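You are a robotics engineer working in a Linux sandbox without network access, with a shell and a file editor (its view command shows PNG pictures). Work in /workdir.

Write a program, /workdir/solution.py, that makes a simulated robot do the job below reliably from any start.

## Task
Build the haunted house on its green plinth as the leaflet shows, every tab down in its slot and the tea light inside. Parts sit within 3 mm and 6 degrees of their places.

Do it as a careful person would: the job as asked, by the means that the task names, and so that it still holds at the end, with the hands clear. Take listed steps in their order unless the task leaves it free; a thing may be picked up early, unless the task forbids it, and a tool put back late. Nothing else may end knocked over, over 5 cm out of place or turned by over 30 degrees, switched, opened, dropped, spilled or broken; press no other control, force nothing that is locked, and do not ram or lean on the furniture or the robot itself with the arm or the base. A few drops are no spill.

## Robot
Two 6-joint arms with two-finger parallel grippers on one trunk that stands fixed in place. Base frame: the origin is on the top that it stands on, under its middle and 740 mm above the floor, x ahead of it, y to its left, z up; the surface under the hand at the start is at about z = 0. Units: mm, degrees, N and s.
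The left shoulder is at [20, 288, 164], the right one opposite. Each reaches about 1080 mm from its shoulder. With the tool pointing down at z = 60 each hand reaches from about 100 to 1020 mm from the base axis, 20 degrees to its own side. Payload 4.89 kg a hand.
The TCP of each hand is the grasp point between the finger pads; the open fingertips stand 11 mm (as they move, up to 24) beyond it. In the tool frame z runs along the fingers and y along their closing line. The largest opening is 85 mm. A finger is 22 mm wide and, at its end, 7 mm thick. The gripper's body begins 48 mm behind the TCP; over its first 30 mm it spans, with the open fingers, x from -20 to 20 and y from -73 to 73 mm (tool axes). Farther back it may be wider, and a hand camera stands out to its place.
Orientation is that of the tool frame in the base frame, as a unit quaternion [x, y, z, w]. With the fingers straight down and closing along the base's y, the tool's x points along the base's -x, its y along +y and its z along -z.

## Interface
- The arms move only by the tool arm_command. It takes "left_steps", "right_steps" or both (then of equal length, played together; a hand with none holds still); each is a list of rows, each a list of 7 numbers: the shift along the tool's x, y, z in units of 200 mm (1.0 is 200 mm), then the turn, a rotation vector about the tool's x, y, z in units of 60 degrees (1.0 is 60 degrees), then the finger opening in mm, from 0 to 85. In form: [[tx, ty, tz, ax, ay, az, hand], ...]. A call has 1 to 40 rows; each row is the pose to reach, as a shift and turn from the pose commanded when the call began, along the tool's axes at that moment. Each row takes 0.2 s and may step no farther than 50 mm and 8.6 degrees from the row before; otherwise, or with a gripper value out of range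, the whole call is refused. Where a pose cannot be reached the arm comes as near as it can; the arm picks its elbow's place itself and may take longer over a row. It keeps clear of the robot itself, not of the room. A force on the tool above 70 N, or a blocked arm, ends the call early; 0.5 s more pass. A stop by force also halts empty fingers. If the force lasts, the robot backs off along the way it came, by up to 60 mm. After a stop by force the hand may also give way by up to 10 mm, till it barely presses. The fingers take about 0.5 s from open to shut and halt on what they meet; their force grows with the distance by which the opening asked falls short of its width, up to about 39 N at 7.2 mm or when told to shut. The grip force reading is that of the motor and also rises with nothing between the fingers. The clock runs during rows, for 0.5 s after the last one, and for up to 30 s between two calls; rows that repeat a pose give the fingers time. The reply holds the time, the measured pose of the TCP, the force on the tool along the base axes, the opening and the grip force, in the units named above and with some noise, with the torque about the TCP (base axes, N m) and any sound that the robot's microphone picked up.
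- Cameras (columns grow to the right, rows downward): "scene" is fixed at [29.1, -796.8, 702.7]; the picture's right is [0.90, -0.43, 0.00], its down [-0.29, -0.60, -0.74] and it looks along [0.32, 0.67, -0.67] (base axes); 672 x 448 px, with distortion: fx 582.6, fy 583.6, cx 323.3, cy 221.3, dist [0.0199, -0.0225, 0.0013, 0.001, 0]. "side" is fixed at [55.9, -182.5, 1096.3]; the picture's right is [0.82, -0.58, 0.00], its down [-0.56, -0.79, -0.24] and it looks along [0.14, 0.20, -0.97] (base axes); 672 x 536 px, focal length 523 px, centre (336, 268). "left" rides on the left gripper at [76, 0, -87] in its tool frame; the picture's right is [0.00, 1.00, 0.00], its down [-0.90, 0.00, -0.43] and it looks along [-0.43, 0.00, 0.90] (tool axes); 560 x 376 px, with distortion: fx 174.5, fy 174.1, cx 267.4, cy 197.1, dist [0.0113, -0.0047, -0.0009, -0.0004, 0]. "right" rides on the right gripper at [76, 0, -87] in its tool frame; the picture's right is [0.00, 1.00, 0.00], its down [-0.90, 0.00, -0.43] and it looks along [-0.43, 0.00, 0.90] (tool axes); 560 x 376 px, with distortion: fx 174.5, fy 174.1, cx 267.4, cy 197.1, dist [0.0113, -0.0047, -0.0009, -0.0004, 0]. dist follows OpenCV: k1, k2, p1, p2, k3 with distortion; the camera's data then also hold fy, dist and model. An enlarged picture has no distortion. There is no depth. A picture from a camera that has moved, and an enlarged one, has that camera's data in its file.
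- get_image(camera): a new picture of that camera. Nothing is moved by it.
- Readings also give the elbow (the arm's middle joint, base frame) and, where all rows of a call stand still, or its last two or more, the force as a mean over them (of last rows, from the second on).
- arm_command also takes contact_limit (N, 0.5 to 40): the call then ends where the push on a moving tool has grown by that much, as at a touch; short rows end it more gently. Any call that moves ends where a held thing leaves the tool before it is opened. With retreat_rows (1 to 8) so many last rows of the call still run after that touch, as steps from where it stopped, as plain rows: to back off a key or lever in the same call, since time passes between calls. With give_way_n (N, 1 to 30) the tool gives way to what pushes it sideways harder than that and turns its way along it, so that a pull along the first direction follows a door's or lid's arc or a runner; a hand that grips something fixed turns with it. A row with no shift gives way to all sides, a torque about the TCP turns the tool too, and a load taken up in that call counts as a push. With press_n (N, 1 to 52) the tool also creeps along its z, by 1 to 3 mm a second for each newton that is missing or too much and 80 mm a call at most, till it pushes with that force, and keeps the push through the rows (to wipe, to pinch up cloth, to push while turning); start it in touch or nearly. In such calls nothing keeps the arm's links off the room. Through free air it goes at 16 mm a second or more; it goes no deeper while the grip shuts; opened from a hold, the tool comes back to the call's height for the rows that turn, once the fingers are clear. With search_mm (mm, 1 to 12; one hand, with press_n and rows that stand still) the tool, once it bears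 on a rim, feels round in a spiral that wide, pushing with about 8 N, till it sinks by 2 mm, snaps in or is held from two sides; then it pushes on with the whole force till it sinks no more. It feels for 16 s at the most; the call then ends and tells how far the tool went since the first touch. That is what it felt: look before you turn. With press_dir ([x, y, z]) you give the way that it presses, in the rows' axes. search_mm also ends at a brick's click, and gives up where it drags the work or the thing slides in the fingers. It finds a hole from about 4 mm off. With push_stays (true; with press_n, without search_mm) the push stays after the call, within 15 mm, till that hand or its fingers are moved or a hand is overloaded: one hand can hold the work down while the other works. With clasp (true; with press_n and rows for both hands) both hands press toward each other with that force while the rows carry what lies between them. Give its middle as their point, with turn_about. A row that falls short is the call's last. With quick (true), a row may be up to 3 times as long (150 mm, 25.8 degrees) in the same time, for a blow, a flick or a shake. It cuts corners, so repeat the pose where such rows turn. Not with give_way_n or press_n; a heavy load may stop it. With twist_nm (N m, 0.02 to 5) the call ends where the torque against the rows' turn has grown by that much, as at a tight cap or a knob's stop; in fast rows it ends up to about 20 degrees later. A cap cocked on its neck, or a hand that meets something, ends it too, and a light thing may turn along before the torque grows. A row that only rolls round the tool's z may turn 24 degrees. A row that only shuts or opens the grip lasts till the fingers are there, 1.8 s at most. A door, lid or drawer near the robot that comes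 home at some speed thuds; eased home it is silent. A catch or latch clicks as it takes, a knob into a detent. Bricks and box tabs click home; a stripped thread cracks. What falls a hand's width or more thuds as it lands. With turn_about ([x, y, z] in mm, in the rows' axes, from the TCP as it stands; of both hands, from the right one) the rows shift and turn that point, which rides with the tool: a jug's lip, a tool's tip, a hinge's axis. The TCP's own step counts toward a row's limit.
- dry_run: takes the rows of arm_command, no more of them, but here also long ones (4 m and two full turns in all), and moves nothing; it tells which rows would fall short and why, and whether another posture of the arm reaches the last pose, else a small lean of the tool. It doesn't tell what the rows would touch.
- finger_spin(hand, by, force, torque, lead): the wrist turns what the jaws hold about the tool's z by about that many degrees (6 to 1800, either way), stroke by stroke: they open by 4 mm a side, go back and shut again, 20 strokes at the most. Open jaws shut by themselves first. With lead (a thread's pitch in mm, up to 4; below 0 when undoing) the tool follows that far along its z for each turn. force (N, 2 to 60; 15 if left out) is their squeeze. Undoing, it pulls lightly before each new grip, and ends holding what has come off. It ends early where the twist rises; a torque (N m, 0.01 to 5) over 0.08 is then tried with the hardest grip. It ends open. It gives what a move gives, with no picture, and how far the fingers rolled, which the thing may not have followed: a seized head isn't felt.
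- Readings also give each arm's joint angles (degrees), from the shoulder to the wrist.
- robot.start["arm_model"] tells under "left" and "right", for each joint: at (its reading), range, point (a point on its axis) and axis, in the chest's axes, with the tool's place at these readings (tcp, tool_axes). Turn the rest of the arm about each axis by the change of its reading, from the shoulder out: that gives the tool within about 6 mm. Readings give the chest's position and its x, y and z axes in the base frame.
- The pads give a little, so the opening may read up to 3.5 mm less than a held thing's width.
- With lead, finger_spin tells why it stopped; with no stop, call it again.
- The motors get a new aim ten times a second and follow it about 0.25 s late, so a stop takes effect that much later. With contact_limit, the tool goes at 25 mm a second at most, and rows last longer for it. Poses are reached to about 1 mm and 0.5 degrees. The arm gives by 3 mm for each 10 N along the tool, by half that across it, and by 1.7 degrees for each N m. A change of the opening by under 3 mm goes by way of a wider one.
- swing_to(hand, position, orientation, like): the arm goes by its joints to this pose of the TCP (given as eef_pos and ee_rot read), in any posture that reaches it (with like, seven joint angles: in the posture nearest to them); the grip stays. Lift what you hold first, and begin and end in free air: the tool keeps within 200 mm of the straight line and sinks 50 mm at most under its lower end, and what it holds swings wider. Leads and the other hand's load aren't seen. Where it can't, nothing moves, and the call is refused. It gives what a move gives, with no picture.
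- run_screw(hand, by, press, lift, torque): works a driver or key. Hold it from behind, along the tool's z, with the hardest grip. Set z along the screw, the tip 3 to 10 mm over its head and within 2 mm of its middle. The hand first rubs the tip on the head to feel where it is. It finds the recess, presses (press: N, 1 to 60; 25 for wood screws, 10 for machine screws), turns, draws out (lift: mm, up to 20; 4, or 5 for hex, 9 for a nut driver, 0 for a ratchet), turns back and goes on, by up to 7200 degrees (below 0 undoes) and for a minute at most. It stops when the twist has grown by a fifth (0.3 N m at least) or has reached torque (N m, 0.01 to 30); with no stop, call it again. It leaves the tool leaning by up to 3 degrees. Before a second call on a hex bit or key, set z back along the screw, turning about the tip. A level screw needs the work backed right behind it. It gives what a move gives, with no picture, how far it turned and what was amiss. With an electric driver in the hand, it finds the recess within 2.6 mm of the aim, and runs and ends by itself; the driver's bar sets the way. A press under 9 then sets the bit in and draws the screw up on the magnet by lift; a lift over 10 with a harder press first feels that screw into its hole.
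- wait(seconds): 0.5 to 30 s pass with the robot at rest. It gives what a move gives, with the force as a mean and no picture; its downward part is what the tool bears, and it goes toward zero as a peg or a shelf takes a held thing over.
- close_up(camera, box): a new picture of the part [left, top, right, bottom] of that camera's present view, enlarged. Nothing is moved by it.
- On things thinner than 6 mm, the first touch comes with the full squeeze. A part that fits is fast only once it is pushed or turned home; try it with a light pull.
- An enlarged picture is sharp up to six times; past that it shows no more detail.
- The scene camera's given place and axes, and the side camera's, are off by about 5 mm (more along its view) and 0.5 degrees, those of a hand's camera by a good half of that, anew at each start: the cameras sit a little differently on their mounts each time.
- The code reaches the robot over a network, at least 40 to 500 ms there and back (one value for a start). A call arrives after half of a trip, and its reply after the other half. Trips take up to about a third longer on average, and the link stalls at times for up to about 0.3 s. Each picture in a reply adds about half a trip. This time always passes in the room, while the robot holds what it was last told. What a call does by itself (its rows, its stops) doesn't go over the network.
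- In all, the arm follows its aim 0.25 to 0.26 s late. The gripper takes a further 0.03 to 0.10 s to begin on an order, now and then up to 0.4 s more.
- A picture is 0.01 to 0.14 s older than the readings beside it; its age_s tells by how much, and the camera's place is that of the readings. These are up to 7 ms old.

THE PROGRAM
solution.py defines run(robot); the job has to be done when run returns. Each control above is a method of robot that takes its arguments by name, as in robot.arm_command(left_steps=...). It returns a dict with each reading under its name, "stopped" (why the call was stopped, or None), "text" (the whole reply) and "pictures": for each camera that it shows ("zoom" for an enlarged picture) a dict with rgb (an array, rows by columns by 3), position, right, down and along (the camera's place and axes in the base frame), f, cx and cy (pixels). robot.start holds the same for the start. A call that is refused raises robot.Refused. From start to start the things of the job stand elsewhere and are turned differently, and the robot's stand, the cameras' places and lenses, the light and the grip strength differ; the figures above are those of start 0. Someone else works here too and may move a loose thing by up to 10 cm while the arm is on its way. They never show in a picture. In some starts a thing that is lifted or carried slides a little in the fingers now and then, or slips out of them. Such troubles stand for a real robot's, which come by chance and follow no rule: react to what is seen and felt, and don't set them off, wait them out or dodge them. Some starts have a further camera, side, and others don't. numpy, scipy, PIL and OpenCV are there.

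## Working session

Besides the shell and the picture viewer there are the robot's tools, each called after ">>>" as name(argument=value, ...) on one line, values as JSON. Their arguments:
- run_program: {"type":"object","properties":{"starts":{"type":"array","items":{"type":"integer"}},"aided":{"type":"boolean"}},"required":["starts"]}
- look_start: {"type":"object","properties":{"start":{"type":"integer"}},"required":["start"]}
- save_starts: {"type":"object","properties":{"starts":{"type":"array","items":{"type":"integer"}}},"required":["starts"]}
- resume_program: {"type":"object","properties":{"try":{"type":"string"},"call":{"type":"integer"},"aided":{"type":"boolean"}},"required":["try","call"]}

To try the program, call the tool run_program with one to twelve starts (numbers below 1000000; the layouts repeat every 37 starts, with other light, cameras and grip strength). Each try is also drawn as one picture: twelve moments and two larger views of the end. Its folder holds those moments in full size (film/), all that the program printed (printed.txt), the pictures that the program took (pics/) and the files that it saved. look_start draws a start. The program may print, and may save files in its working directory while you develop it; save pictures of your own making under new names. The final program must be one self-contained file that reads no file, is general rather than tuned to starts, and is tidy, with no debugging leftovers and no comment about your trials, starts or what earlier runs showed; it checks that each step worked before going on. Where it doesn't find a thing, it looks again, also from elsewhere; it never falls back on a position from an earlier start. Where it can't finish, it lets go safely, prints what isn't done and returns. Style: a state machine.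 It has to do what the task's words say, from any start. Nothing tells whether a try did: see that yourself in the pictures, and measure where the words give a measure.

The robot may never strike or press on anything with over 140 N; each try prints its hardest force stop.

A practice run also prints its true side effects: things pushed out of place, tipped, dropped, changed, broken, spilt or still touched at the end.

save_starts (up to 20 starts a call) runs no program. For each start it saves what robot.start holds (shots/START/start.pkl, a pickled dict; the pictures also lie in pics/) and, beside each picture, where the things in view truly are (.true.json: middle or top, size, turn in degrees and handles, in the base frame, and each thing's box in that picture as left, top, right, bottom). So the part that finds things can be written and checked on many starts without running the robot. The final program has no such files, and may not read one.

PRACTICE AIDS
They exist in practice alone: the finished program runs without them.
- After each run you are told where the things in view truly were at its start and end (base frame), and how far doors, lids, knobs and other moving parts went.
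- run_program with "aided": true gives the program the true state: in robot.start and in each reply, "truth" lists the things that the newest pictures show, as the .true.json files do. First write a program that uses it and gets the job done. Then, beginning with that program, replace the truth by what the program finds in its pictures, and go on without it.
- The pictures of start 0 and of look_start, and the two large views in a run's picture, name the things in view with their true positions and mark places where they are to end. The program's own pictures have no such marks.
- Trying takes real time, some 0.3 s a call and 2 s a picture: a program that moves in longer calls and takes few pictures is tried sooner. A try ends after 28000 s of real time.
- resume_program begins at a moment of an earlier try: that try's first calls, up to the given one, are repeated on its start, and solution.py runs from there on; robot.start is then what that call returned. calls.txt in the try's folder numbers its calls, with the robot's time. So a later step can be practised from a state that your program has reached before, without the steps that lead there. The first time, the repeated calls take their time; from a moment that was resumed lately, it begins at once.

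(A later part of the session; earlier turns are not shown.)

```bash
cd /workdir; cat src/p4*.py src/p5*.py
```

```text
# ----------------------------------------------------------------------------------------------------------------------
# The robot's own shape and kinematics
# ----------------------------------------------------------------------------------------------------------------------

DOWN = turn(y=180)  # the tool with its fingers straight down, closing along y
CAMERA_MOUNT = shift(76, 0, -87) @ turn(y=-25.48) @ turn(z=90)
UPPER_ARM, FOREARM, WRIST_LINK, WRIST_TO_TCP = 425.0, 392.0, 100.0, 242.0
SHOULDER_OFFSET, FOREARM_OFFSET, WRIST_OFFSET = 138.0, 7.0, 134.0
GUARDS, GUARD_RADIUS = np.array([(0, 55, -31), (0, -55, -31), (69, 0, -107)], float), 33.0
LINK_BERTHS = [0.0, 70.0, 88.0, 88.0, 60.0, 60.0, 60.0]  # how far things have to be from each link, from the foot on
POLE = [(np.array([0.0, 0.0, 0.0]), np.array([0.0, 0.0, 90.0]), 55.0),
        (np.array([0.0, 0.0, 100.0]), np.array([-230.0, 0.0, 900.0]), 35.0)]


def fingertip(opening):
    """How far the fingertips stand beyond the TCP."""
    return np.sqrt(57.5 ** 2 - (opening / 2 - 5.7) ** 2) - 33.0


def gripper_spheres(opening):
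    """Rows of centre and radius, in the tool frame, that cover fingers, gripper, camera and the last link."""
    tip, inner = fingertip(opening), opening / 2
    knuckle, coupler = np.array([inner + 24, tip - 53]), np.array([55 + 0.11 * opening, -68 - 0.26 * opening])
    finger = [(x, inner + 3.6, tip - 3.6, 3.6) for x in (-7.5, 0, 7.5)]
    finger += [(x, inner + 6.5, tip - back, 6.8) for x in (-4.5, 4.5) for back in (11, 22, 33)]
    finger += [(x, inner + 8, tip - 47, 9) for x in (-10, 10)]
    finger += [(x, *(knuckle + t * (coupler - knuckle)), 10) for x in (-7, 7) for t in np.linspace(0, 1, 4)]
    finger += [(0, 22, -80, 22), (-44, 6, -96, 16), (-44, 6, -114, 16)]
    trunk = [(0, 0, -64, 20), (80, 0, -100, 21), (55, 0, -117, 11)]
    trunk += [(0, 0, -back, 40) for back in (122, 150, 180, 210, 242, 268)]
    return np.array(finger + [(x, -y, z, r) for x, y, z, r in finger] + trunk, float)


def tool_pose(position, yaw=0.0, lean=(0.0, 0.0)):
    """The tool pointing down, turned by yaw and then leant by a level rotation vector."""
    return shift(*position) @ turn(*lean) @ turn(z=yaw) @ DOWN


def yaw_and_lean(pose):
    back = -pose[:3, 2]
    lean = unit(np.cross(UP, back)) * np.degrees(np.arccos(np.clip(back[2], -1, 1)))
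    return yaw_of(turn(*-lean) @ pose @ DOWN), lean[:2]


def line(start, end, step=25.0, extra_turn=0.0):
    """Poses on the straight way from start to end, the end included; the yaw goes the short way plus extra_turn."""
    (yaw0, lean0), (yaw1, lean1) = yaw_and_lean(start), yaw_and_lean(end)
    change = (yaw1 - yaw0 + 180) % 360 - 180 + extra_turn
    count = int(max(length(end[:3, 3] - start[:3, 3]) / step, (abs(change) + length(lean1 - lean0)) * 6 / step)) + 1
    t = np.arange(1, count + 1)[:, None] / count
    leans = Rotation.from_rotvec(np.c_[lean0 + t * (lean1 - lean0), 0 * t], degrees=True)
    poses = np.tile(np.eye(4), (count, 1, 1))
    poses[:, :3, :3] = (leans * Rotation.from_rotvec(UP * (yaw0 + t * change), degrees=True)).as_matrix() @ DOWN[:3, :3]
    poses[:, :3, 3] = start[:3, 3] + t * (end[:3, 3] - start[:3, 3])
    return poses


class Posture:
    """Where an arm's links are for each of a series of tool poses, elbow up. Side is 1 on the left, -1 on the right."""

    def __init__(self, side, poses, opening, load=None):
        self.poses = poses = np.reshape(poses, (-1, 4, 4))
        base = np.array([60.0, 420.0 * side, 164.0])
        along = poses[:, :3, 2]
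        wrist = poses[:, :3, 3] - WRIST_TO_TCP * along
        reach = np.maximum(length((wrist - base)[:, :2]), WRIST_OFFSET)
        heading = np.arctan2(wrist[:, 1] - base[1], wrist[:, 0] - base[0]) + side * np.arcsin(WRIST_OFFSET / reach)
        ahead = np.stack([np.cos(heading), np.sin(heading), 0 * heading], -1)
        left = np.cross(UP, ahead)
        inward, link = -side * left, unit(np.cross(along, left))
        first_wrist = wrist - WRIST_LINK * link
        out, up = dot(first_wrist - base, ahead), first_wrist[:, 2] - base[2]
        span = np.hypot(out, up)
        rise = np.arctan2(up, out) + np.arccos(np.clip(
            (UPPER_ARM ** 2 + span ** 2 - FOREARM ** 2) / (2 * UPPER_ARM * span), -1, 1))
        elbow = base + UPPER_ARM * (np.cos(rise)[:, None] * ahead + np.sin(rise)[:, None] * UP)
        bend = np.degrees(np.arccos(np.clip(
            (span ** 2 - UPPER_ARM ** 2 - FOREARM ** 2) / (2 * UPPER_ARM * FOREARM), -1, 1)))
        forearm_end = first_wrist - (WRIST_OFFSET - FOREARM_OFFSET) * inward
        forearm = unit(forearm_end - elbow - FOREARM_OFFSET * inward)
        pitch = (np.degrees(np.arctan2(dot(np.cross(link, forearm), left), dot(link, forearm))) + 180) % 360 - 90
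        swing = np.degrees(np.arccos(np.clip(dot(along, inward), -1, 1)))
        self.roll = np.degrees(np.arctan2(dot(poses[:, :3, 1], link), -dot(poses[:, :3, 0], link)))
        self.joint_room = np.min([
            reach - WRIST_OFFSET - 15, 125 - np.abs(np.degrees(heading)), 165 - np.degrees(rise), bend - 15, 158 - bend,
            pitch + 55, 260 - pitch, swing - 20, 160 - swing, 170 - np.abs(self.roll)], 0)

        base = np.broadcast_to(base, wrist.shape)
        shoulder = base + SHOULDER_OFFSET * inward
        self.trunk = [(base - 164 * UP, base + 20 * UP, 60.0), (base, shoulder + 10 * inward, 63.0),
                      (shoulder, elbow + SHOULDER_OFFSET * inward, 52.0)]
        self.limbs = [(elbow + (SHOULDER_OFFSET + 10) * inward, elbow + FOREARM_OFFSET * inward, 60.0),
                      (elbow + FOREARM_OFFSET * inward, forearm_end, 42.0),
                      (forearm_end - 15 * inward, first_wrist, 42.0), (first_wrist - 20 * link, wrist, 42.0)]
        cargo = np.insert(load.points[::4], 3, 2.0, axis=1) if load else np.zeros((0, 4))
        spheres = np.concatenate([cargo, gripper_spheres(opening)])
        self.hand = np.einsum("nij,sj->nsi", poses[:, :3, :3], spheres[:, :3]) + poses[:, None, :3, 3]
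        self.hand_radii = spheres[:, 3]
        self.guards = np.einsum("nij,sj->nsi", poses[:, :3, :3], GUARDS) + poses[:, None, :3, 3]
        self.guarded = [(base - 164 * UP, base - 117 * UP, 72.0), self.trunk[2]]
        links = self.trunk + self.limbs
        counts = [3, 4, 10, 4, 11, 5, 4]
        self.arm = np.concatenate([np.linspace(a, b, n, axis=1) for (a, b, _), n in zip(links, counts)], 1)
        self.arm_radii = np.repeat([radius for _, _, radius in links], counts)
        self.spheres = np.concatenate([self.hand, self.arm], 1)
        self.radii = np.r_[self.hand_radii, self.arm_radii]
        self.berths = np.r_[1.15 * self.hand_radii, np.repeat(LINK_BERTHS, counts)]
        self.balls = np.c_[self.spheres[0], self.radii][len(cargo):]

    @staticmethod
    def _gap(centres, radii, capsules):
        gaps = [segment_distance(centres, a[..., None, :], b[..., None, :]) - radii - r for a, b, r in capsules]
        return np.min(gaps, (0, 2))

    def _trunk_gap(self, arm):
        """The hand's gap to an arm's trunk. The robot keeps a wide berth there round the fingers and the camera."""
        return np.minimum(self._gap(self.hand, self.hand_radii, arm.trunk) + 8,
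                          self._gap(self.guards, GUARD_RADIUS, arm.guarded))

    def own_room(self):
        """For each pose, what is left of the joints' ranges and of the gaps to the arm's own links and the pole."""
        front = self.hand_radii < 30
        return np.min([3 * self.joint_room, self._trunk_gap(self) - 22,
                       self._gap(self.hand[:, front], self.hand_radii[front], self.limbs[:2]) - 22,
                       self._gap(self.spheres, self.radii, POLE) - 15], 0)

    def gap_to(self, other):
        """For each pose, the gap to another arm that stands in a single posture."""
        links = np.minimum(self._gap(self.spheres, self.radii, other.trunk + other.limbs), self._trunk_gap(other) + 3)
        near = length(self.spheres - other.hand[0].mean(0)) < 400
        gaps = np.full(near.shape, 100.0)
        gaps[near] = (length(self.spheres[near][:, None] - other.hand[0]) - other.hand_radii).min(1)
        return np.minimum(links, (gaps - np.where(near, self.radii, 0)).min(1))


# ----------------------------------------------------------------------------------------------------------------------
# The hands
# ----------------------------------------------------------------------------------------------------------------------

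class Setback(Exception):
    """A step did not go as planned."""


class Hand:
    """One arm with its gripper and camera. Its load is the held body, posed in the tool frame."""

    def __init__(self, robot, name, side):
        self.robot, self.name, self.side = robot, name, side
        self.camera, self.load, self.other = Camera(CAMERA_MOUNT), None, None
        view = robot.start["pictures"][name]
        self.view_focal, self.view_centre = view["f"], np.array([view["cx"], view["cy"]])
        self.view_size = np.array(np.shape(view["rgb"])[1::-1])
        self.read(robot.start)
        self.aim, self.grip, self.blocked = self.pose, min(self.opening, 85.0), False

    def read(self, reply):
        self.pose = shift(*reply[self.name + "_eef_pos"])
        self.pose[:3, :3] = Rotation.from_quat(reply[self.name + "_ee_rot"]).as_matrix()
        self.opening = reply[self.name + "_opening"]
        self.force = np.array(reply[self.name + "_ft_force"])

    @property
    def posture(self):
        return self.posture_at(self.pose)

    def posture_at(self, poses):
        return Posture(self.side, poses, np.clip(self.opening, 0, 85), self.load)

    @property
    def held(self):
        """The load as a body of the scene."""
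        return Body(self.load.shape, self.pose @ self.load.pose)

    def gap_to_other(self, posture):
        return posture.gap_to(self.other.posture)

    def rows(self, poses):
        moves = [untwist(inverse(self.aim) @ pose) for pose in poses]
        return [[*map(float, move[:3] / 200), *map(float, move[3:] / 60), float(self.grip)] for move in moves]

    def reaches(self, poses):
        """Whether the arm would get through these poses, without moving it."""
        return "fall short" not in self.robot.dry_run(**{self.name + "_steps": self.rows(poses)})["text"]

    def command(self, poses, **options):
        """One call of the arm; says whether it ran to its end."""
        try:
            reply = self.robot.arm_command(**{self.name + "_steps": self.rows(poses)}, **options)
        except self.robot.Refused as refusal:
            raise Setback(f"a move was refused: {refusal}") from refusal
        self.read(reply)
        self.other.read(reply)
        self.blocked = "blocked" in (reply["stopped"] or "")
        error = untwist(inverse(poses[-1]) @ self.pose)
        arrived = not reply["stopped"] and length(error[:3]) < 7 and length(error[3:]) < 2
        self.aim = poses[-1] @ twist(0.1 * error) if arrived and "press_n" not in options else self.pose
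        for hand in (self, self.other):
            if hand.load and hand.opening < 2.0:
                hand.load = None
                raise Setback("it slipped out of the fingers")
        return arrived

    def follow(self, poses, **options):
        """Goes through the poses, in as many calls as that takes; says whether it got to the last."""
        poses = list(poses)
        while poses:
            count = 1
            while count < min(len(poses), 38) and length(untwist(inverse(self.aim) @ poses[count])[3:]) < 100:
                count += 1
            start, rows, poses = self.aim, poses[:count], poses[count:]
            if not self.command(rows + rows[-1:] * (not poses), **options):
                if self.blocked:
                    self.retrace([start, *rows])
                    raise Setback("the arm met something")
                return False
        return True

    def retrace(self, way):
        """Goes back a little along a way on which the arm was stopped."""
        reached = np.argmin([length(untwist(inverse(self.pose) @ pose)) for pose in way])
        self.command(line(self.aim, way[max(reached - 3, 0)]))

    def move(self, target, step=25.0, **options):
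        return self.follow(line(self.aim, target, step), **options)

    def settle(self, target, tolerance):
        """Closes in on a pose that is nearly reached."""
        for attempt in range(4):
            if length(self.pose[:3, 3] - target[:3, 3]) < tolerance:
                break
            self.move(shift(z=0.2 * (-1) ** attempt) @ target, 5.0)

        self.grip = opening
        self.command([self.aim] * 3)

    def let_go(self, opening, back):
        """Opens the fingers and draws them back; says whether they came clear."""
        self.load = None
        self.set_grip(opening)
        return self.move(self.aim @ shift(z=-back), 12)

    def press_down(self, force, rows, **options):
        """Creeps down until it pushes with the force."""
        along = [float(value) for value in self.aim[:3, :3].T @ -UP]
        self.command([self.aim] * rows, press_n=force, press_dir=along, **options)

    def bear_down(self, force):
        """Goes on pressing down until the force is felt."""
        for _ in range(3):
            if self.force[2] < 0.7 * force:
                self.press_down(force, 6)

    def photograph(self, points, margin=10.0):
        """An enlarged picture of the part of the view that holds these points."""
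        local = apply(inverse(self.pose @ self.camera.mount), points)
        depth = np.maximum(local[:, 2:], 30.0)
        pixels = self.view_centre + self.view_focal * local[:, :2] / depth
        low = np.clip((pixels - margin * self.view_focal / depth).min(0), 0, self.view_size)
        high = np.clip((pixels + margin * self.view_focal / depth).max(0), 0, self.view_size)
        size = np.ceil(self.view_size * np.clip(((high - low) / self.view_size).max(), 1 / 6, 1))
        corner = np.clip((low + high - size) // 2, 0, self.view_size - size)
        reply = self.robot.close_up(camera=self.name, box=[int(v) for v in (*corner, *(corner + size))])
        spheres = np.concatenate([self.posture.balls, self.other.posture.balls])
        return Picture(reply["pictures"]["zoom"], self.camera, self.pose, spheres)
```

```bash
cd /workdir; cat src/p6*.py src/p7*.py
```

```text
# ----------------------------------------------------------------------------------------------------------------------
# The scene, and moving through it
# ----------------------------------------------------------------------------------------------------------------------

TRAVEL_HEIGHT = 310.0
ARM_GAP, LEAST_ARM_GAP = 32.0, 25.0
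# Places for the left hand that leave the other arm ever more room, each with the trouble of getting there.
HOMES = [(0.0, (400, 300, 330)), (0.7, (400, 540, 330)), (1.2, (300, 700, 330)), (1.5, (260, 150, 550)),
         (1.8, (120, 230, 440))]
# Both from the middle of the leaflet's foot: the leaning sheet, and the wall behind it with its cupboard.
LEAFLET = Shape(Prism(rectangle(420, 297, 0, 148.5), 2, "white", shift(z=5) @ turn(y=30) @ turn(z=90)))
WALL = Shape(Prism([(195, 0), (300, 0), (300, 990), (-90, 990), (-90, 790), (195, 790)], 1600, "white"))
CLOTHS = [Shape(*(Prism([(-100, 0), (100, 0), (50, 125), (-50, 125)], 130, colour, turn(z=yaw)) for yaw in (0, 90)))
          for colour in ("purple", "orange")]


@dataclass(eq=False)
class Stand(Body):
    """The plinth or a holder, with the seats of the parts that stand in it."""
    seats: dict = field(default_factory=dict)

    @property
    def loaded_shape(self):
        parts = [prism.moved(seat) for kind, seat in self.seats.items() for prism in kind.shape.prisms]
        return Shape(*self.shape.prisms, *parts)


class Scene:
    """Where things are known to be. A body without a pose is lost or in a hand."""

    def __init__(self):
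        self.table = 0.0
        self.plinth = Stand(PLINTH)
        self.stands = [self.plinth, *(Stand(HOLDER, seats=dict(seats)) for seats in HOLDER_SEATS)]
        self.parts = {kind: Body(kind.shape) for kind in STEPS}
        self.leaflet, self.wall = Body(LEAFLET), Body(WALL)
        self.cloths = [Body(shape) for shape in CLOTHS]

    def kit(self, without=None):
        return [body for body in [*self.stands, *self.parts.values()] if body.pose is not None and body is not without]

    def obstacles(self, without=None):
        return self.kit(without) + [body for body in (self.leaflet, self.wall, *self.cloths) if body.pose is not None]

    def seat(self, kind):
        return self.plinth.pose @ kind.seat

    def seat_taken(self, kind, pose):
        """The variant of its seat on the plinth that a part at this pose sits in, if it does."""
        for seat in kind.variants(kind.seat):
            error = untwist(inverse(self.plinth.pose @ seat) @ pose)
            if length(error[:3]) < 2.2 and length(error[3:5]) < 4 and abs(error[5]) < 5.5:
                return seat
        return None

    def stand_of(self, kind):
        return next((stand for stand in self.stands if kind in stand.seats), None)

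    def put_stand(self, stand, pose):
        stand.pose = pose
        for kind, seat in stand.seats.items():
            self.parts[kind].pose = pose @ seat

    def take_out(self, kind, pose=None):
        """Notes that a part stands in no slot any more."""
        for stand in self.stands:
            stand.seats.pop(kind, None)
        self.parts[kind].pose = pose

    def gaps(self, centres, radii, without=None):
        """For each row of spheres, the least gap to the table and the things on it, up to 40 mm."""
        gaps = np.minimum(centres[..., 2] - radii - self.table, 40.0)
        for body in self.obstacles(without):
            near = length(centres - body.centre) - radii < body.shape.radius + 40
            if near.any():
                reach = np.broadcast_to(radii, near.shape)[near]
                gaps[near] = np.minimum(gaps[near], body.distance(centres[near]) - reach)
        return gaps.min(-1)

    def room(self, posture, without=None):
        """For each pose, the least room that arm and load have."""
        moving = posture.berths > 0
        gaps = self.gaps(posture.spheres[:, moving], posture.berths[moving], without)
        return np.minimum(gaps, posture.own_room() + 5)


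def usual_stops(hand, start, target):
    """Lists of poses to pass through from one pose to another, the plainest and lowest first."""
    lowest = max(start[2, 3], target[2, 3])
    highest = max(lowest, TRAVEL_HEIGHT)
    heights = np.linspace(lowest, highest, 4) if hand.load else [highest]
    overs = [[at_height(start, height), at_height(target, height)] for height in heights]
    middle = (start[:3, 3] + target[:3, 3]) / 2
    homes = [tool_pose([max(middle[0], 370), middle[1], highest]), tool_pose([400, 220 * hand.side, highest + 30])]
    return [[], *overs, *([overs[-1][0], home, overs[-1][1]] for home in homes)]


def roundabout_stops(start, target):
    """Lists of poses for where the usual ways are barred."""
    random = np.random.default_rng(0)
    for _ in range(60):
        first, last = (shift(z=random.uniform(0, max(260 - pose[2, 3], 0))) @ pose for pose in (start, target))
        middle = (first, last)[random.integers(2)].copy()
        middle[:3, 3] = (first + last)[:3, 3] / 2 + random.normal(0, (70, 70, 40))
        yield [first, middle, last]


def way_through(hand, stops):
    """Close-set poses from a hand's aim through the stops, turning the way round that keeps its wrist in range."""
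    way = [hand.aim[None]]
    for stop in stops:
        if np.abs(stop - way[-1][-1]).max() > 1e-6:
            legs = [line(way[-1][-1], stop, 13.0, extra) for extra in (0, 360, -360)]
            way.append(min(legs, key=lambda leg: np.abs(np.diff(
                hand.posture_at(np.concatenate([way[-1][-1:], leg])).roll)).sum()))
    return np.concatenate(way)


def paced(way, room, stride):
    """The poses of a way to send to the arm: all of them near things and at corners, and fewer in free air."""
    slow = room < 15
    slow[1:-1] |= length(np.diff(way[:, :3, 3], 2, axis=0)) > 1
    kept = [0]
    for k in range(1, len(way)):
        if slow[k - 1:k + 2].any() or k - kept[-1] == stride or k == len(way) - 1:
            kept.append(k)
    return way[kept]


class Driver:
    """Takes the hands through the scene, clear of it and of each other."""

    def __init__(self, scene):
        self.scene = scene

    def route(self, hand, target, past=None):
        """The plainest way to the target that has room, also beside a posture of the other arm if one is given."""
        usual, ranked = usual_stops(hand, hand.aim, target), []
        for rank, stops in enumerate([*usual, *roundabout_stops(hand.aim, target)]):
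            if ranked and (min(ranked)[0] < 1 or rank >= len(usual) and min(ranked)[0] < rank / 4 + 4):
                break
            way = way_through(hand, [*stops, target])
            posture = hand.posture_at(way)
            room = self.scene.room(posture)
            distance = np.minimum(length(way[:, :3, 3] - way[0, :3, 3]), length(way[:, :3, 3] - way[-1, :3, 3]))
            wanted = np.minimum(np.minimum(room[0], room[-1]) + 0.2 * distance - 1, 15)
            apart = posture.gap_to(past or hand.other.posture)
            blocked = apart.min() < min(ARM_GAP, apart[0], max(apart[-1], LEAST_ARM_GAP))
            if room.min() > min(room[0], 1) - 1 and not (blocked and past):
                cost = max((wanted - room).max(), 0) + 3 * blocked + 0.1 * rank
                ranked.append((cost, rank, paced(way, room, 2 if hand.load else 3)))
        return min(ranked)[2] if ranked else None

    def parking(self, hand, swept):
        """Poses of a hand that keep its arm clear of the other arm's postures, the handiest first."""
        places = [*itertools.product((260, 340, 430), (230, 320, 420, 540, 700), (330, 440)), *dict(HOMES).values()]
        poses = [tool_pose([x, y * hand.side, z], yaw) for x, y, z in places for yaw in (0, yaw_and_lean(hand.aim)[0])]
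        room = self.scene.room(hand.posture_at(np.array(poses)))
        ranked = []
        for pose in itertools.compress(poses, room > 8):
            gap = swept.gap_to(hand.posture_at(pose)).min()
            if gap > LEAST_ARM_GAP:
                ranked.append((length(untwist(inverse(hand.aim) @ pose)) - 12 * min(gap, 80), len(ranked), pose))
        return [pose for _, _, pose in sorted(ranked)]

    def make_way(self, hand, poses):
        """Moves the other arm if it stands where this hand's arm has to go; says whether the way is free."""
        swept = hand.posture_at(poses)
        return (hand.gap_to_other(swept).min() > ARM_GAP + 8
                or any(self.go_alone(hand.other, pose) for pose in self.parking(hand.other, swept)[:6])
                or hand.gap_to_other(swept).min() > LEAST_ARM_GAP)

    def go_alone(self, hand, target):
        """Takes a hand to a pose in free air while the other stays as it stands; says whether it got there."""
        way = self.route(hand, target, hand.other.posture)
        return way is not None and hand.follow(way[1:])

    def go(self, hand, target, then=()):
        """The same, but the other arm makes way, also for the poses that are to follow."""
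        way = self.route(hand, target)
        if way is None:
            return False
        if self.make_way(hand, np.array([*way, *then])):
            return hand.follow(way[1:])
        return self.make_way(hand, np.array([hand.aim, target, *then])) and self.go_alone(hand, target)

    def rest(self, hand):
        self.go(hand, tool_pose([380, 300 * hand.side, 340]))

    def open_to(self, hand, opening):
        """Sets the fingers of an empty hand, at a place where they have room to move."""
        if abs(hand.opening - opening) > 2:
            sweep = [Posture(hand.side, hand.aim, each) for each in np.linspace(hand.opening, opening, 5)]
            if min(self.scene.room(posture)[0] for posture in sweep) < 3:
                self.rest(hand)
            hand.set_grip(opening)
        if abs(hand.opening - opening) > 5:
            raise Setback("the fingers do not move freely")

    def face(self, hand, points, slants, distance, asides=(0, 50, -50), earlier=(), facing=None, without=None,
             beside=None):
        """Takes a hand's camera to a good view of the points: unlike the earlier pictures, and along facing.

        Beside lists poses that the other arm needs room for, first that of the picture; it is then not moved."""
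        centre, poses, rays = (points.min(0) + points.max(0)) / 2, [], []
        for azimuth, slant, aside in itertools.product(range(0, 360, 20), slants, asides):
            rays.append(apply(turn(z=azimuth) @ turn(y=slant), UP))
            pose = turn(z=azimuth + 180) @ turn(y=-max(slant - 22, 0)) @ turn(z=aside) @ DOWN
            poses.append(shift(*(centre + distance * rays[-1] - apply(pose, CAMERA_MOUNT[:3, 3]))) @ pose)
        poses, rays, alone = np.array(poses), np.array(rays), beside is not None
        posture = hand.posture_at(poses)
        room = self.scene.room(posture)
        others = [hand.other.posture_at(pose) for pose in (*(beside if alone else ()), hand.other.pose)]
        apart = np.min([posture.gap_to(other) for other in others], 0) > ARM_GAP + 8
        score = np.minimum(room, 25) / 50 + 0.4 * apart - np.abs(posture.roll - hand.posture.roll) / 500
        score -= length(poses[:, :3, 3] - hand.pose[:3, 3]) / 800
        if facing is not None:
            score += 3 * np.minimum(np.abs(rays @ facing), 0.6)
        if earlier:
            before = unit(np.array([picture.pose[:3, 3] for picture in earlier]) - centre)
            score += 2 * np.minimum(length(rays[:, None] - before).min(1), 0.9)
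        usable = np.flatnonzero((room > 8) & (apart | (not alone)))
        usable = usable[np.argsort(-score[usable])][:60]
        points, bodies = points[::len(points) // 40 + 1], self.scene.obstacles(without)
        for k in usable:
            eye = centre + distance * rays[k]
            hidden = [body.hides(eye, points) for body in bodies
                      if segment_distance(body.centre, eye, centre) < body.shape.radius + 60]
            hidden.append(behind(np.c_[posture.arm[k], posture.arm_radii], eye, points))
            if alone or apart[k]:
                hidden.append(behind(others[0].balls, eye, points))
            score[k] -= 4 * np.any(hidden, 0).mean()
        go = self.go_alone if alone else self.go
        return any(go(hand, poses[k]) for k in usable[np.argsort(-score[usable])][:10])


# ----------------------------------------------------------------------------------------------------------------------
# Choosing how to hold a part
# ----------------------------------------------------------------------------------------------------------------------

PAD = np.array([(x, 0.0, -back) for x in np.linspace(-10.5, 10.5, 15) for back in np.arange(0.5, 35, 1.5)])
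MOST_LEAN = 62.0
HANDOVER_COST = 2.5
HANDOVER_BACK = 90.0


@dataclass(eq=False)
class Grasp:
    """The tool's pose in a part's frame, the width held, the opening to come with and how deep the fingers go."""
    pose: np.ndarray
    width: float
    opening: float
    depth: float
    cost: float = 0.0


def grasp_at(kind, hold, tip):
    """The grasp whose fingertips end at a pose in the frame of a hold, if the pads bear and the gripper is clear."""
    width = 2 * hold.half
    bearing = PAD[hold.outline_distance(apply(tip, PAD)) < 0]
    if len(bearing) < 7:
        return None
    pose, spheres = hold.frame @ tip @ shift(z=-fingertip(width)), gripper_spheres(width)
    ends = np.array(list(itertools.product(np.linspace(-11, 11, 9), (-width / 2 - 2, width / 2 + 2), [0])))
    if kind.shape.distance(apply(hold.frame @ tip, ends)).min() < 1.2:
        return None
    if (kind.shape.distance(apply(pose, spheres[:, :3])) - spheres[:, 3] < np.where(spheres[:, 3] < 8, -0.8, 2)).any():
        return None
    points = apply(inverse(hold.frame @ tip), kind.shape.points)
    passed = points[(np.abs(points[:, 0]) < 13) & (points[:, 2] < 0.5)]
    widest = max(width, 2 * np.abs(passed[:, 1]).max(initial=0))
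    if widest > 77:
        return None
    firmness = np.sqrt(bearing.var(0).sum()) / np.sqrt(PAD.var(0).sum())
    middle = apply(hold.frame @ tip, bearing.mean(0))
    cost = -2 * np.log(firmness) + length(middle[:2]) / 15 + abs(bearing[:, 0].mean()) / 8 + middle[2] / 300
    return Grasp(pose, width, min(widest + 18, 85), -passed[:, 2].min(initial=0), cost)


@functools.cache
def grasps_of(kind):
    grasps = []
    for hold in kind.holds:
        middle = (hold.low + hold.high) / 2
        for angle, aside in itertools.product(range(0, 360, 15), (-14, -7, 0, 7, 14)):
            axis = shift(*middle) @ turn(y=angle) @ shift(aside) @ DOWN
            reach = np.arange(-90, 90, 0.5)
            across = apply(axis, np.stack(np.broadcast_arrays(np.linspace(-11, 11, 12)[:, None], 0, reach), -1))
            inside = reach[(hold.outline_distance(across) < 0).any(0)]
            for depth in (4.5, 6.5, 8.5, 11, 14, 19, 26, 34, 44, 56):
                if len(inside) and depth < np.ptp(inside) + 4:
                    grasps.append(grasp_at(kind, hold, axis @ shift(z=inside[0] + depth)))
    grasps = [grasp for grasp in grasps if grasp]
    grasps += [replace(grasp, pose=grasp.pose @ turn(z=180)) for grasp in grasps]
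    turns = kind.variants(np.eye(4))
    return list({min(map(tuple, (turns @ grasp.pose).round(2).reshape(-1, 16))): grasp for grasp in grasps}.values())


def lean_cost(tools):
    lean = np.degrees(np.arccos(np.clip(-tools[..., 2, 2], -1, 1)))
    return np.where(lean < MOST_LEAN, lean / 40, np.inf)


def ways_near(tool, grasp):
    """The poses through which a hand comes to a grasp or leaves it, empty or with the part."""
    backs = [tool @ shift(z=-back) for back in (12, 25, grasp.depth + 25)]
    return np.array([tool, *backs, *(shift(z=lift) @ tool for lift in (20, 45, 80, 130))])


def gripper_gap(first, second):
    """The least gap between two grippers that come to, hold and leave the same part."""
    def swept(grasp):
        stages = [(0, grasp.width), (0, grasp.opening), (15, grasp.opening), (35, grasp.opening)]
        spheres = np.concatenate([gripper_spheres(opening) - (0, 0, back, 0) for back, opening in stages])
        return apply(grasp.pose, spheres[:, :3]), spheres[:, 3]

    (centres, radii), (other_centres, other_radii) = swept(first), swept(second)
    return (cdist(centres, other_centres) - radii[:, None] - other_radii).min()


def alike(tool, other):
    return length(tool[:3, 3] - other[:3, 3]) < 20 and np.abs(tool - other)[:3, :3].max() < 0.24


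def shortfall(room, wanted=8.0):
    return np.maximum(wanted - room, 0) ** 2 / 40


@functools.cache
def parked(side, x, y, z):
    return Posture(side, tool_pose([x, y * side, z]), 85)


def detour_cost(side, swept, most):
    """What it takes to have the other arm out of the way of an arm's postures."""
    best = np.inf
    for cost, place in HOMES:
        if cost < min(best, most):
            gap = swept.gap_to(parked(-side, *place)).min()
            best = min(best, cost + shortfall(gap, ARM_GAP + 2) if gap > LEAST_ARM_GAP + 1 else np.inf)
    return best


@dataclass(eq=False)
class Plan:
    """Which hand takes a part and how, and the part's pose at that moment."""
    cost: float
    hand: Hand = None
    grasp: Grasp = None
    pose: np.ndarray = None
    direct: bool = True

    def __bool__(self):
        return self.hand is not None


class Planner:
    """Finds grasps that have room both where a part is and where it has to go."""

    def __init__(self, scene, hands):
        self.scene, self.hands = scene, hands

    def holding(self, hand, kind, grasp, pose, most=np.inf, least_room=1.5, tried=()):
        """The plan to hold a part at that variant of a pose which costs least, if it costs less than most.

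        Tried lists the side and the tool's pose of earlier attempts; it costs more to do the like again."""
        variants, body, best = kind.variants(pose), self.scene.parts[kind], Plan(np.inf)
        variants = variants[lean_cost(variants @ grasp.pose) < most]
        if not len(variants):
            return best
        tools = variants @ grasp.pose
        shut = Posture(hand.side, tools, grasp.width)
        tight = self.scene.room(shut, body)
        costs = lean_cost(tools) + np.abs(shut.roll) / 900
        costs[(tight < least_room) | (shut.own_room() < 0)] = np.inf
        costs += [2.0 * sum(side == hand.side and alike(tool, other) for side, other in tried) for tool in tools]
        for k in np.argsort(costs + shortfall(tight)):
            if costs[k] + shortfall(tight[k]) >= most:
                break
            swept = Posture(hand.side, ways_near(tools[k], grasp), grasp.opening)
            wide = self.scene.room(swept, body)
            cost = costs[k] + shortfall(min(tight[k], wide[0])) + shortfall(wide[1:].min()) / 2
            if wide[0] > least_room and wide[1:].min() > (least_room + 1.5) / 2 and cost < most:
                cost += detour_cost(hand.side, swept, most - cost)
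                if cost < most:
                    best, most = Plan(cost, hand, grasp, variants[k]), cost
        return best

    def seating(self, hand, kind, grasp, most=np.inf):
        return self.holding(hand, kind, grasp, self.scene.seat(kind), most)

    @staticmethod
    def candidates(kind, poses):
        """A part's grasps with the least that each can cost at these poses, the cheapest first."""
        grasps = grasps_of(kind)
        tools, costs = np.array([grasp.pose for grasp in grasps]), np.array([grasp.cost for grasp in grasps])
        for pose in poses:
            costs += lean_cost(kind.variants(pose)[:, None] @ tools).min(0)
        return [(costs[k], grasps[k]) for k in np.argsort(costs) if np.isfinite(costs[k])]

    def picking(self, kind, tried):
        """The best plan to pick a part up: to take it straight to its seat, or to hand it over on the way."""
        source, best = self.scene.parts[kind].pose, Plan(np.inf)
        for direct, poses, extra in ((True, [source, self.scene.seat(kind)], 0.0), (False, [source], HANDOVER_COST)):
            ahead = 0.3  # how much more than its least a plan is taken to cost
            for (least, grasp), hand in itertools.product(self.candidates(kind, poses), self.hands):
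                if least + extra + ahead >= best.cost:
                    break
                cost = grasp.cost + extra + 0.3 * (hand.side * source[1, 3] < 0)
                plan = self.holding(hand, kind, grasp, source, best.cost - cost, -2.5, tried)
                if not plan:
                    continue
                cost += plan.cost
                sequel = (self.seating if direct else self.handover)(hand, kind, grasp, best.cost - cost)
                if sequel:
                    best = replace(plan, cost=cost + sequel.cost, direct=direct)
                    ahead = max(0.3, (plan.cost + sequel.cost) * (not direct) - 1.5)
        return best

    def handover(self, giver, kind, held, most=np.inf):
        """The best plan for the other hand to take a part over in the air, if it costs less than most."""
        best = Plan(most)
        for least, grasp in self.candidates(kind, [self.scene.seat(kind)]):
            if least >= best.cost - 0.5:
                break
            turned = [replace(grasp, pose=pose @ grasp.pose) for pose in kind.variants(np.eye(4))]
            gap, grasp = max(((gripper_gap(held, each), each) for each in turned), key=lambda pair: pair[0])
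            cost = grasp.cost + shortfall(gap, 12) if gap > 4 else np.inf
            if cost < best.cost:
                cost += self.seating(giver.other, kind, grasp, best.cost - cost).cost
            if cost < best.cost and (pose := self.meeting(giver, kind, held, grasp)) is not None:
                best = Plan(cost, giver.other, grasp, pose)
        return best

    def meeting(self, giver, kind, held, grasp):
        """A pose of the part at which both hands can hold it, low and over free table if that can be."""
        backs = -held.pose[:3, 2], -grasp.pose[:3, 2]
        upward, toward_giver = unit(backs[0] + backs[1]), unit(backs[0] - backs[1])
        level = shift()
        level[:3, :3] = np.cross(toward_giver, upward), toward_giver, upward
        turns = np.array([turn(z=heading + 90 - 90 * giver.side) @ turn(x=lean) @ level @ shift(*-kind.shape.centre)
                          for heading in (0, 30, -30, 60, -60) for lean in (0, 20, -20)])
        places = np.array(list(itertools.product((260, 330, 400), range(-210, 211, 70), (110, 170, 250))), float)
        poses = np.concatenate([shift(*place) @ turns for place in places])
        costs = np.repeat(places[:, 2] / 100 + np.abs(places[:, 1]) / 400
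                          + np.maximum(200 - length((places - self.scene.plinth.centre)[:, :2]), 0) / 50, len(turns))
        load, back = Body(kind.shape, inverse(held.pose)), shift(z=-HANDOVER_BACK)
        stages = [(giver.side, held.pose, held.opening, load), (-giver.side, grasp.pose, grasp.opening, None),
                  (giver.side, held.pose @ back, held.opening, None), (-giver.side, grasp.pose @ back, grasp.opening, None)]
        for side, tool, opening, cargo in stages:
            room = self.scene.room(Posture(side, poses @ tool, opening, cargo), self.scene.parts[kind])
            poses, costs = poses[room > 12], (costs + shortfall(room, 25) / 4)[room > 12]
            if not len(poses):
                return None
        for pose in poses[np.argsort(costs)][:40]:
            gives, takes, left, comes = (Posture(side, pose @ tool, opening, cargo) for side, tool, opening, cargo in stages)
            if min(comes.gap_to(gives), left.gap_to(takes)) > ARM_GAP + 4:
                return pose
        return None

    def setting_down(self, hand):
        """Poses of a hand that hold its load just over free table, the best first."""
        held = hand.held
        lowest = min(held.points[:, 2].min(), (hand.posture.hand[0, :, 2] - hand.posture.hand_radii).min())
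        moves = np.array([(x - held.centre[0], y - held.centre[1], self.scene.table + 30 - lowest)
                          for x in range(160, 421, 30) for y in range(-560, 561, 30)])
        poses = np.array([shift(*move) @ hand.pose for move in moves])
        low = np.repeat(held.points[None, ::6], len(moves), 0) + moves[:, None]
        low[..., 2] = self.scene.table + 45
        costs = length(moves[:, :2]) / 30 - np.minimum(self.scene.room(hand.posture_at(poses)), 27)
        return poses[np.argsort(costs - self.scene.gaps(low, 0.0))]
```

```bash
cd /workdir; cat src/p8*.py
```

```text
# ----------------------------------------------------------------------------------------------------------------------
# Finding things
# ----------------------------------------------------------------------------------------------------------------------

# For the left hand: its place and yaw, and the ranges of x and y that its picture is to show.
OVERVIEWS = [((400, 240, -120), (90, 480), (0, 600)), ((330, 190, 75), (90, 500), (130, 620)),
             ((290, 130, -20), (70, 520), (-200, 350))]
CALIBRATION_VIEWS = [(10, 0, 300), (55, 50, 300), (20, -50, 270), (55, -50, 320), (25, 50, 280)]
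NEIGHBOURHOOD = np.array(list(itertools.product(range(-100, 101, 40), range(-100, 101, 40), [20])), float)


class Finder:
    """Keeps the scene up to date from pictures."""

    def __init__(self, scene, driver, hands):
        self.scene, self.driver, self.hands = scene, driver, hands
        self.overviews, self.calibrated, self.random = 0, False, np.random.default_rng(0)
        self.doubted = []  # places where a loose part seemed to be, but could not be had

    def overview(self):
        """Pictures of the table by the empty hands; each time from slightly other places."""
        pictures, change = [], (0, 1, -1)[self.overviews % 3]
        self.overviews += 1
        for hand in self.hands:
            if not hand.load:
                self.driver.open_to(hand, 85.0)
        for hand, ((x, y, yaw), xs, ys) in itertools.product(self.hands, OVERVIEWS):
            place = [x + 30 * change, (y - 50 * abs(change)) * hand.side, 340]
            if not hand.load and self.driver.go(hand, tool_pose(place, (yaw + 25 * change) * hand.side)):
                pictures.append(hand.photograph([(i, j * hand.side, 20) for i in xs for j in ys], 0))
        return pictures

    def close_views(self, points, count, distance=250.0, body=None):
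        """Pictures of some points from several sides, by whichever empty hand can get there."""
        pictures = []
        for hand in sorted(self.hands, key=lambda hand: -hand.side * points[:, 1].mean()):
            while not hand.load and len(pictures) < count and self.driver.face(
                    hand, points, (25, 45), distance, earlier=pictures, without=body,
                    facing=body.pose[:3, 1] if body and not pictures else None):
                pictures.append(hand.photograph(points, 18))
        return pictures

    def learn_wood(self, pictures):
        table = np.array(list(itertools.product(range(100, 440, 10), range(-600, 600, 10), [0])), float)
        for hand in self.hands:
            seen = [sample(picture.rgb, picture.project(table[picture.shows(table)])[None])[0]
                    for picture in pictures if picture.camera is hand.camera]
            if seen:
                hand.camera.wood = np.median(np.concatenate(seen), 0)

    @staticmethod
    def is_other_gable(shape, pose, pictures, others):
        """The gables have nearly the same outline; it is the orange door that tells them apart."""
        if shape not in (BACK_GABLE.shape, DOOR_GABLE.shape):
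            return False
        orange = np.concatenate([picture.likeness_at("orange", apply(pose, DOORWAY), [Body(shape, pose), *others])
                                 for picture in pictures])
        return len(orange) > 8 and (orange.mean() > 0.3) != (shape is DOOR_GABLE.shape)

    def find(self, pictures, shape, last, own, rest, loose=False):
        """Fits a shape where it was last, failing that where it may be at rest, and if it is loose, in any pose."""
        scene, leniency, matches = self.scene, 0.0 if self.calibrated else 0.2, []
        known = [body for body in scene.parts.values() if body.pose is not None and body not in own]
        spread = np.array([6, 6, 6, 10, 10, 10] if loose else [6, 6, 2.5, 0, 0, 3])

        def plausible(match):
            body = Body(shape, match.pose)
            return (match.support > LEAST_SUPPORT - leniency and match.count >= LEAST_COUNT
                    and body.points[:, 2].min() > scene.table - 6 - 20 * leniency
                    and (not loose or scene.gaps(body.points, 0.0, own[0]) < 8 + 40 * leniency)
                    and all(length(other.centre - body.centre) > 4 for other in known)
                    and not self.is_other_gable(shape, match.pose, pictures, known))

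        def reached(support):
            return any(match.support > support - leniency and plausible(match) for match in matches)

        def try_out(poses, least):
            for rank, pose in enumerate(poses):
                if rank < least or not reached(0.85):
                    match = fit(shape, pose, pictures, spread / (1 + (pose is last)), known, (0.35, 0.7, 1.0))
                    centre = apply(match.pose, shape.centre)
                    match.support -= 0.1 * sum(length(centre - place) < 25 for place in self.doubted if loose)
                    matches.append(match)

        try_out([] if last is None else [last], 1)
        if not reached(0.72):
            cloths = [cloth for cloth in scene.cloths if cloth.pose is not None and loose]
            colours = ColourMap(pictures, [*known, *cloths, scene.leaflet, scene.wall])
            try_out([pose for _, pose in colours.scan(shape, shift(z=scene.table) @ rest, 6)], 3)
            if loose and self.calibrated and not reached(0.85):
                try_out(colours.tumble(shape, 12, self.random), 3)
                try_out(turned_in_plane(shape, max(matches, key=lambda match: match.merit).pose), 0)
        return max(filter(plausible, matches), key=lambda match: match.merit, default=Match(last))

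    def find_leaflet(self, pictures):
        """Finds the leaflet at the far side of the table, and the wall by it."""
        scene = self.scene
        guesses = [shift(x, y) for x in (450, 510) for y in (-80, 0, 80)]
        matches = [fit(LEAFLET, guess, pictures, np.array([25, 30, 1, 0, 0, 5]), scene.kit(), (0.5, 1.0))
                   for guess in (guesses if scene.leaflet.pose is None else [scene.leaflet.pose])]
        if best := max(matches, key=lambda match: match.support):
            scene.leaflet.pose, scene.wall.pose = best.pose, shift(best.pose[0, 3])
        if scene.leaflet.pose is None:
            raise Setback("the leaflet was not found")

    def find_stand(self, pictures, stand):
        """Finds a stand with its parts. A part that does not stand in its holder then counts as loose."""
        scene, own = self.scene, [self.scene.parts[kind] for kind in stand.seats]
        rest = shift(z=PLINTH_TOP if stand is scene.plinth else HOLDER_TOP)
        match = self.find(pictures, stand.loaded_shape, stand.pose, own, rest)
        if match.support:
            scene.put_stand(stand, match.pose)
        for kind, body in zip(list(stand.seats), own):
            if match and self.calibrated and stand is not scene.plinth:
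                seen = fit(kind.shape, body.pose, pictures, np.array([2, 2, 2, 1, 1, 1]), scene.kit(body), [1.0])
                if seen.count > 60 and seen.support < 0.4:
                    scene.take_out(kind, body.pose)

    def find_all(self, pictures):
        """Brings the scene up to date; with a part in a hand, only the plinth."""
        scene = self.scene
        if any(hand.load for hand in self.hands):
            return self.find_stand(pictures, scene.plinth)
        self.find_leaflet(pictures)
        for stand in scene.stands:
            self.find_stand(pictures, stand)
        for cloth in scene.cloths:
            for score, pose in ColourMap(pictures, scene.kit()).scan(cloth.shape, np.eye(4), 1):
                cloth.pose = pose if score > 0.15 else cloth.pose
        for kind, body in sorted(scene.parts.items(), key=lambda item: item[1].pose is None):
            if scene.stand_of(kind) is None:
                body.pose = self.find(pictures, kind.shape, body.pose, [body], kind.rest, True).pose

    def survey(self, near=None):
        """Looks the whole table over, and more closely round a place; the first time, it calibrates the cameras."""
        pictures = [] if near is None else self.close_views(NEIGHBOURHOOD + near * (1, 1, 0), 3, 330.0)
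        pictures += self.overview()
        if not self.calibrated:
            self.learn_wood(pictures)
            self.find_all(pictures)
            if self.scene.plinth.pose is None:
                raise Setback("the plinth was not found")
            self.calibrate()
        self.find_all(pictures)

    def calibrate(self):
        """Calibrates both cameras on the plinth."""
        plinth, pictures = self.scene.plinth, []
        for hand in self.hands:
            taken = []
            for slant, aside, distance in CALIBRATION_VIEWS:
                if self.driver.face(hand, plinth.points, [slant], distance, [aside], taken[-2:], without=plinth):
                    taken.append(hand.photograph(plinth.points))
            pictures += taken
        if not calibrate(plinth, pictures, [hand.camera for hand in self.hands]):
            raise Setback("the cameras did not get a good look at the plinth")
        self.scene.table, self.calibrated = plinth.pose[2, 3] - PLINTH_TOP, True

    def examine(self, kind):
        """Measures a part where it is thought to be, and its holder by it; says whether it is there."""
        body, holder = self.scene.parts[kind], self.scene.stand_of(kind)
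        if body.pose is None:
            return False
        spread = np.array([5, 5, 3, 1, 1, 3] if holder else [5, 5, 5, 7, 7, 7])
        match = fit(kind.shape, body.pose, self.close_views(body.points, 2, body=body), spread, self.scene.kit(body))
        if match and holder:
            self.scene.put_stand(holder, shift(*(match.pose - body.pose)[:3, 3]) @ holder.pose)
        if match:
            body.pose = match.pose
        return bool(match)

    def anchor(self, pictures, others=()):
        """Measures the plinth in the first picture that shows it, and places the other pictures by it."""
        scene, found = self.scene, False
        for picture in pictures:
            match = fit(PLINTH, scene.plinth.pose, [picture], np.array([2, 2, 0.7, 0, 0, 0.7]),
                        [*scene.kit(scene.plinth), *others])
            if match and match.count > 30:
                if not found:
                    scene.put_stand(scene.plinth, match.pose)
                picture.tool, found = scene.plinth.pose @ inverse(match.pose) @ picture.tool, True
        if not found:
            raise Setback("the plinth is no longer where it was")

    def measure_load(self, hand, pictures):
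        """Measures how a part sits in the fingers, in which it may have slid or swung."""
        pads = shift(z=fingertip(max(hand.opening, 0)) - 10)
        shape, best = hand.load.shape.moved(inverse(pads) @ hand.load.pose), Match(None)
        for swing in (0, 20, -20, 45, -45, 70, -70):
            match = fit(shape, hand.pose @ pads @ turn(y=swing), pictures, np.array([5, 0.6, 5, 1, 7, 1]),
                        self.scene.kit(), (0.2, 0.4, 0.7, 1.0, 1.5))
            best = max(best, match, key=lambda each: each.sharpness * bool(each))
            if best.support > 0.75:
                break
        if not best:
            raise Setback("it does not sit in the fingers as it should")
        hand.load.pose = inverse(hand.pose) @ best.pose @ inverse(pads) @ hand.load.pose

    def measure_seated(self, kind, pictures):
        """Fits a built part, and says whether that fit lies in its place."""
        body = self.scene.parts[kind]
        match = fit(kind.shape, body.pose, pictures, np.array([2, 2, 3, 2, 2, 2]), self.scene.kit(body))
        return match, self.scene.seat_taken(kind, match.pose) is not None
```

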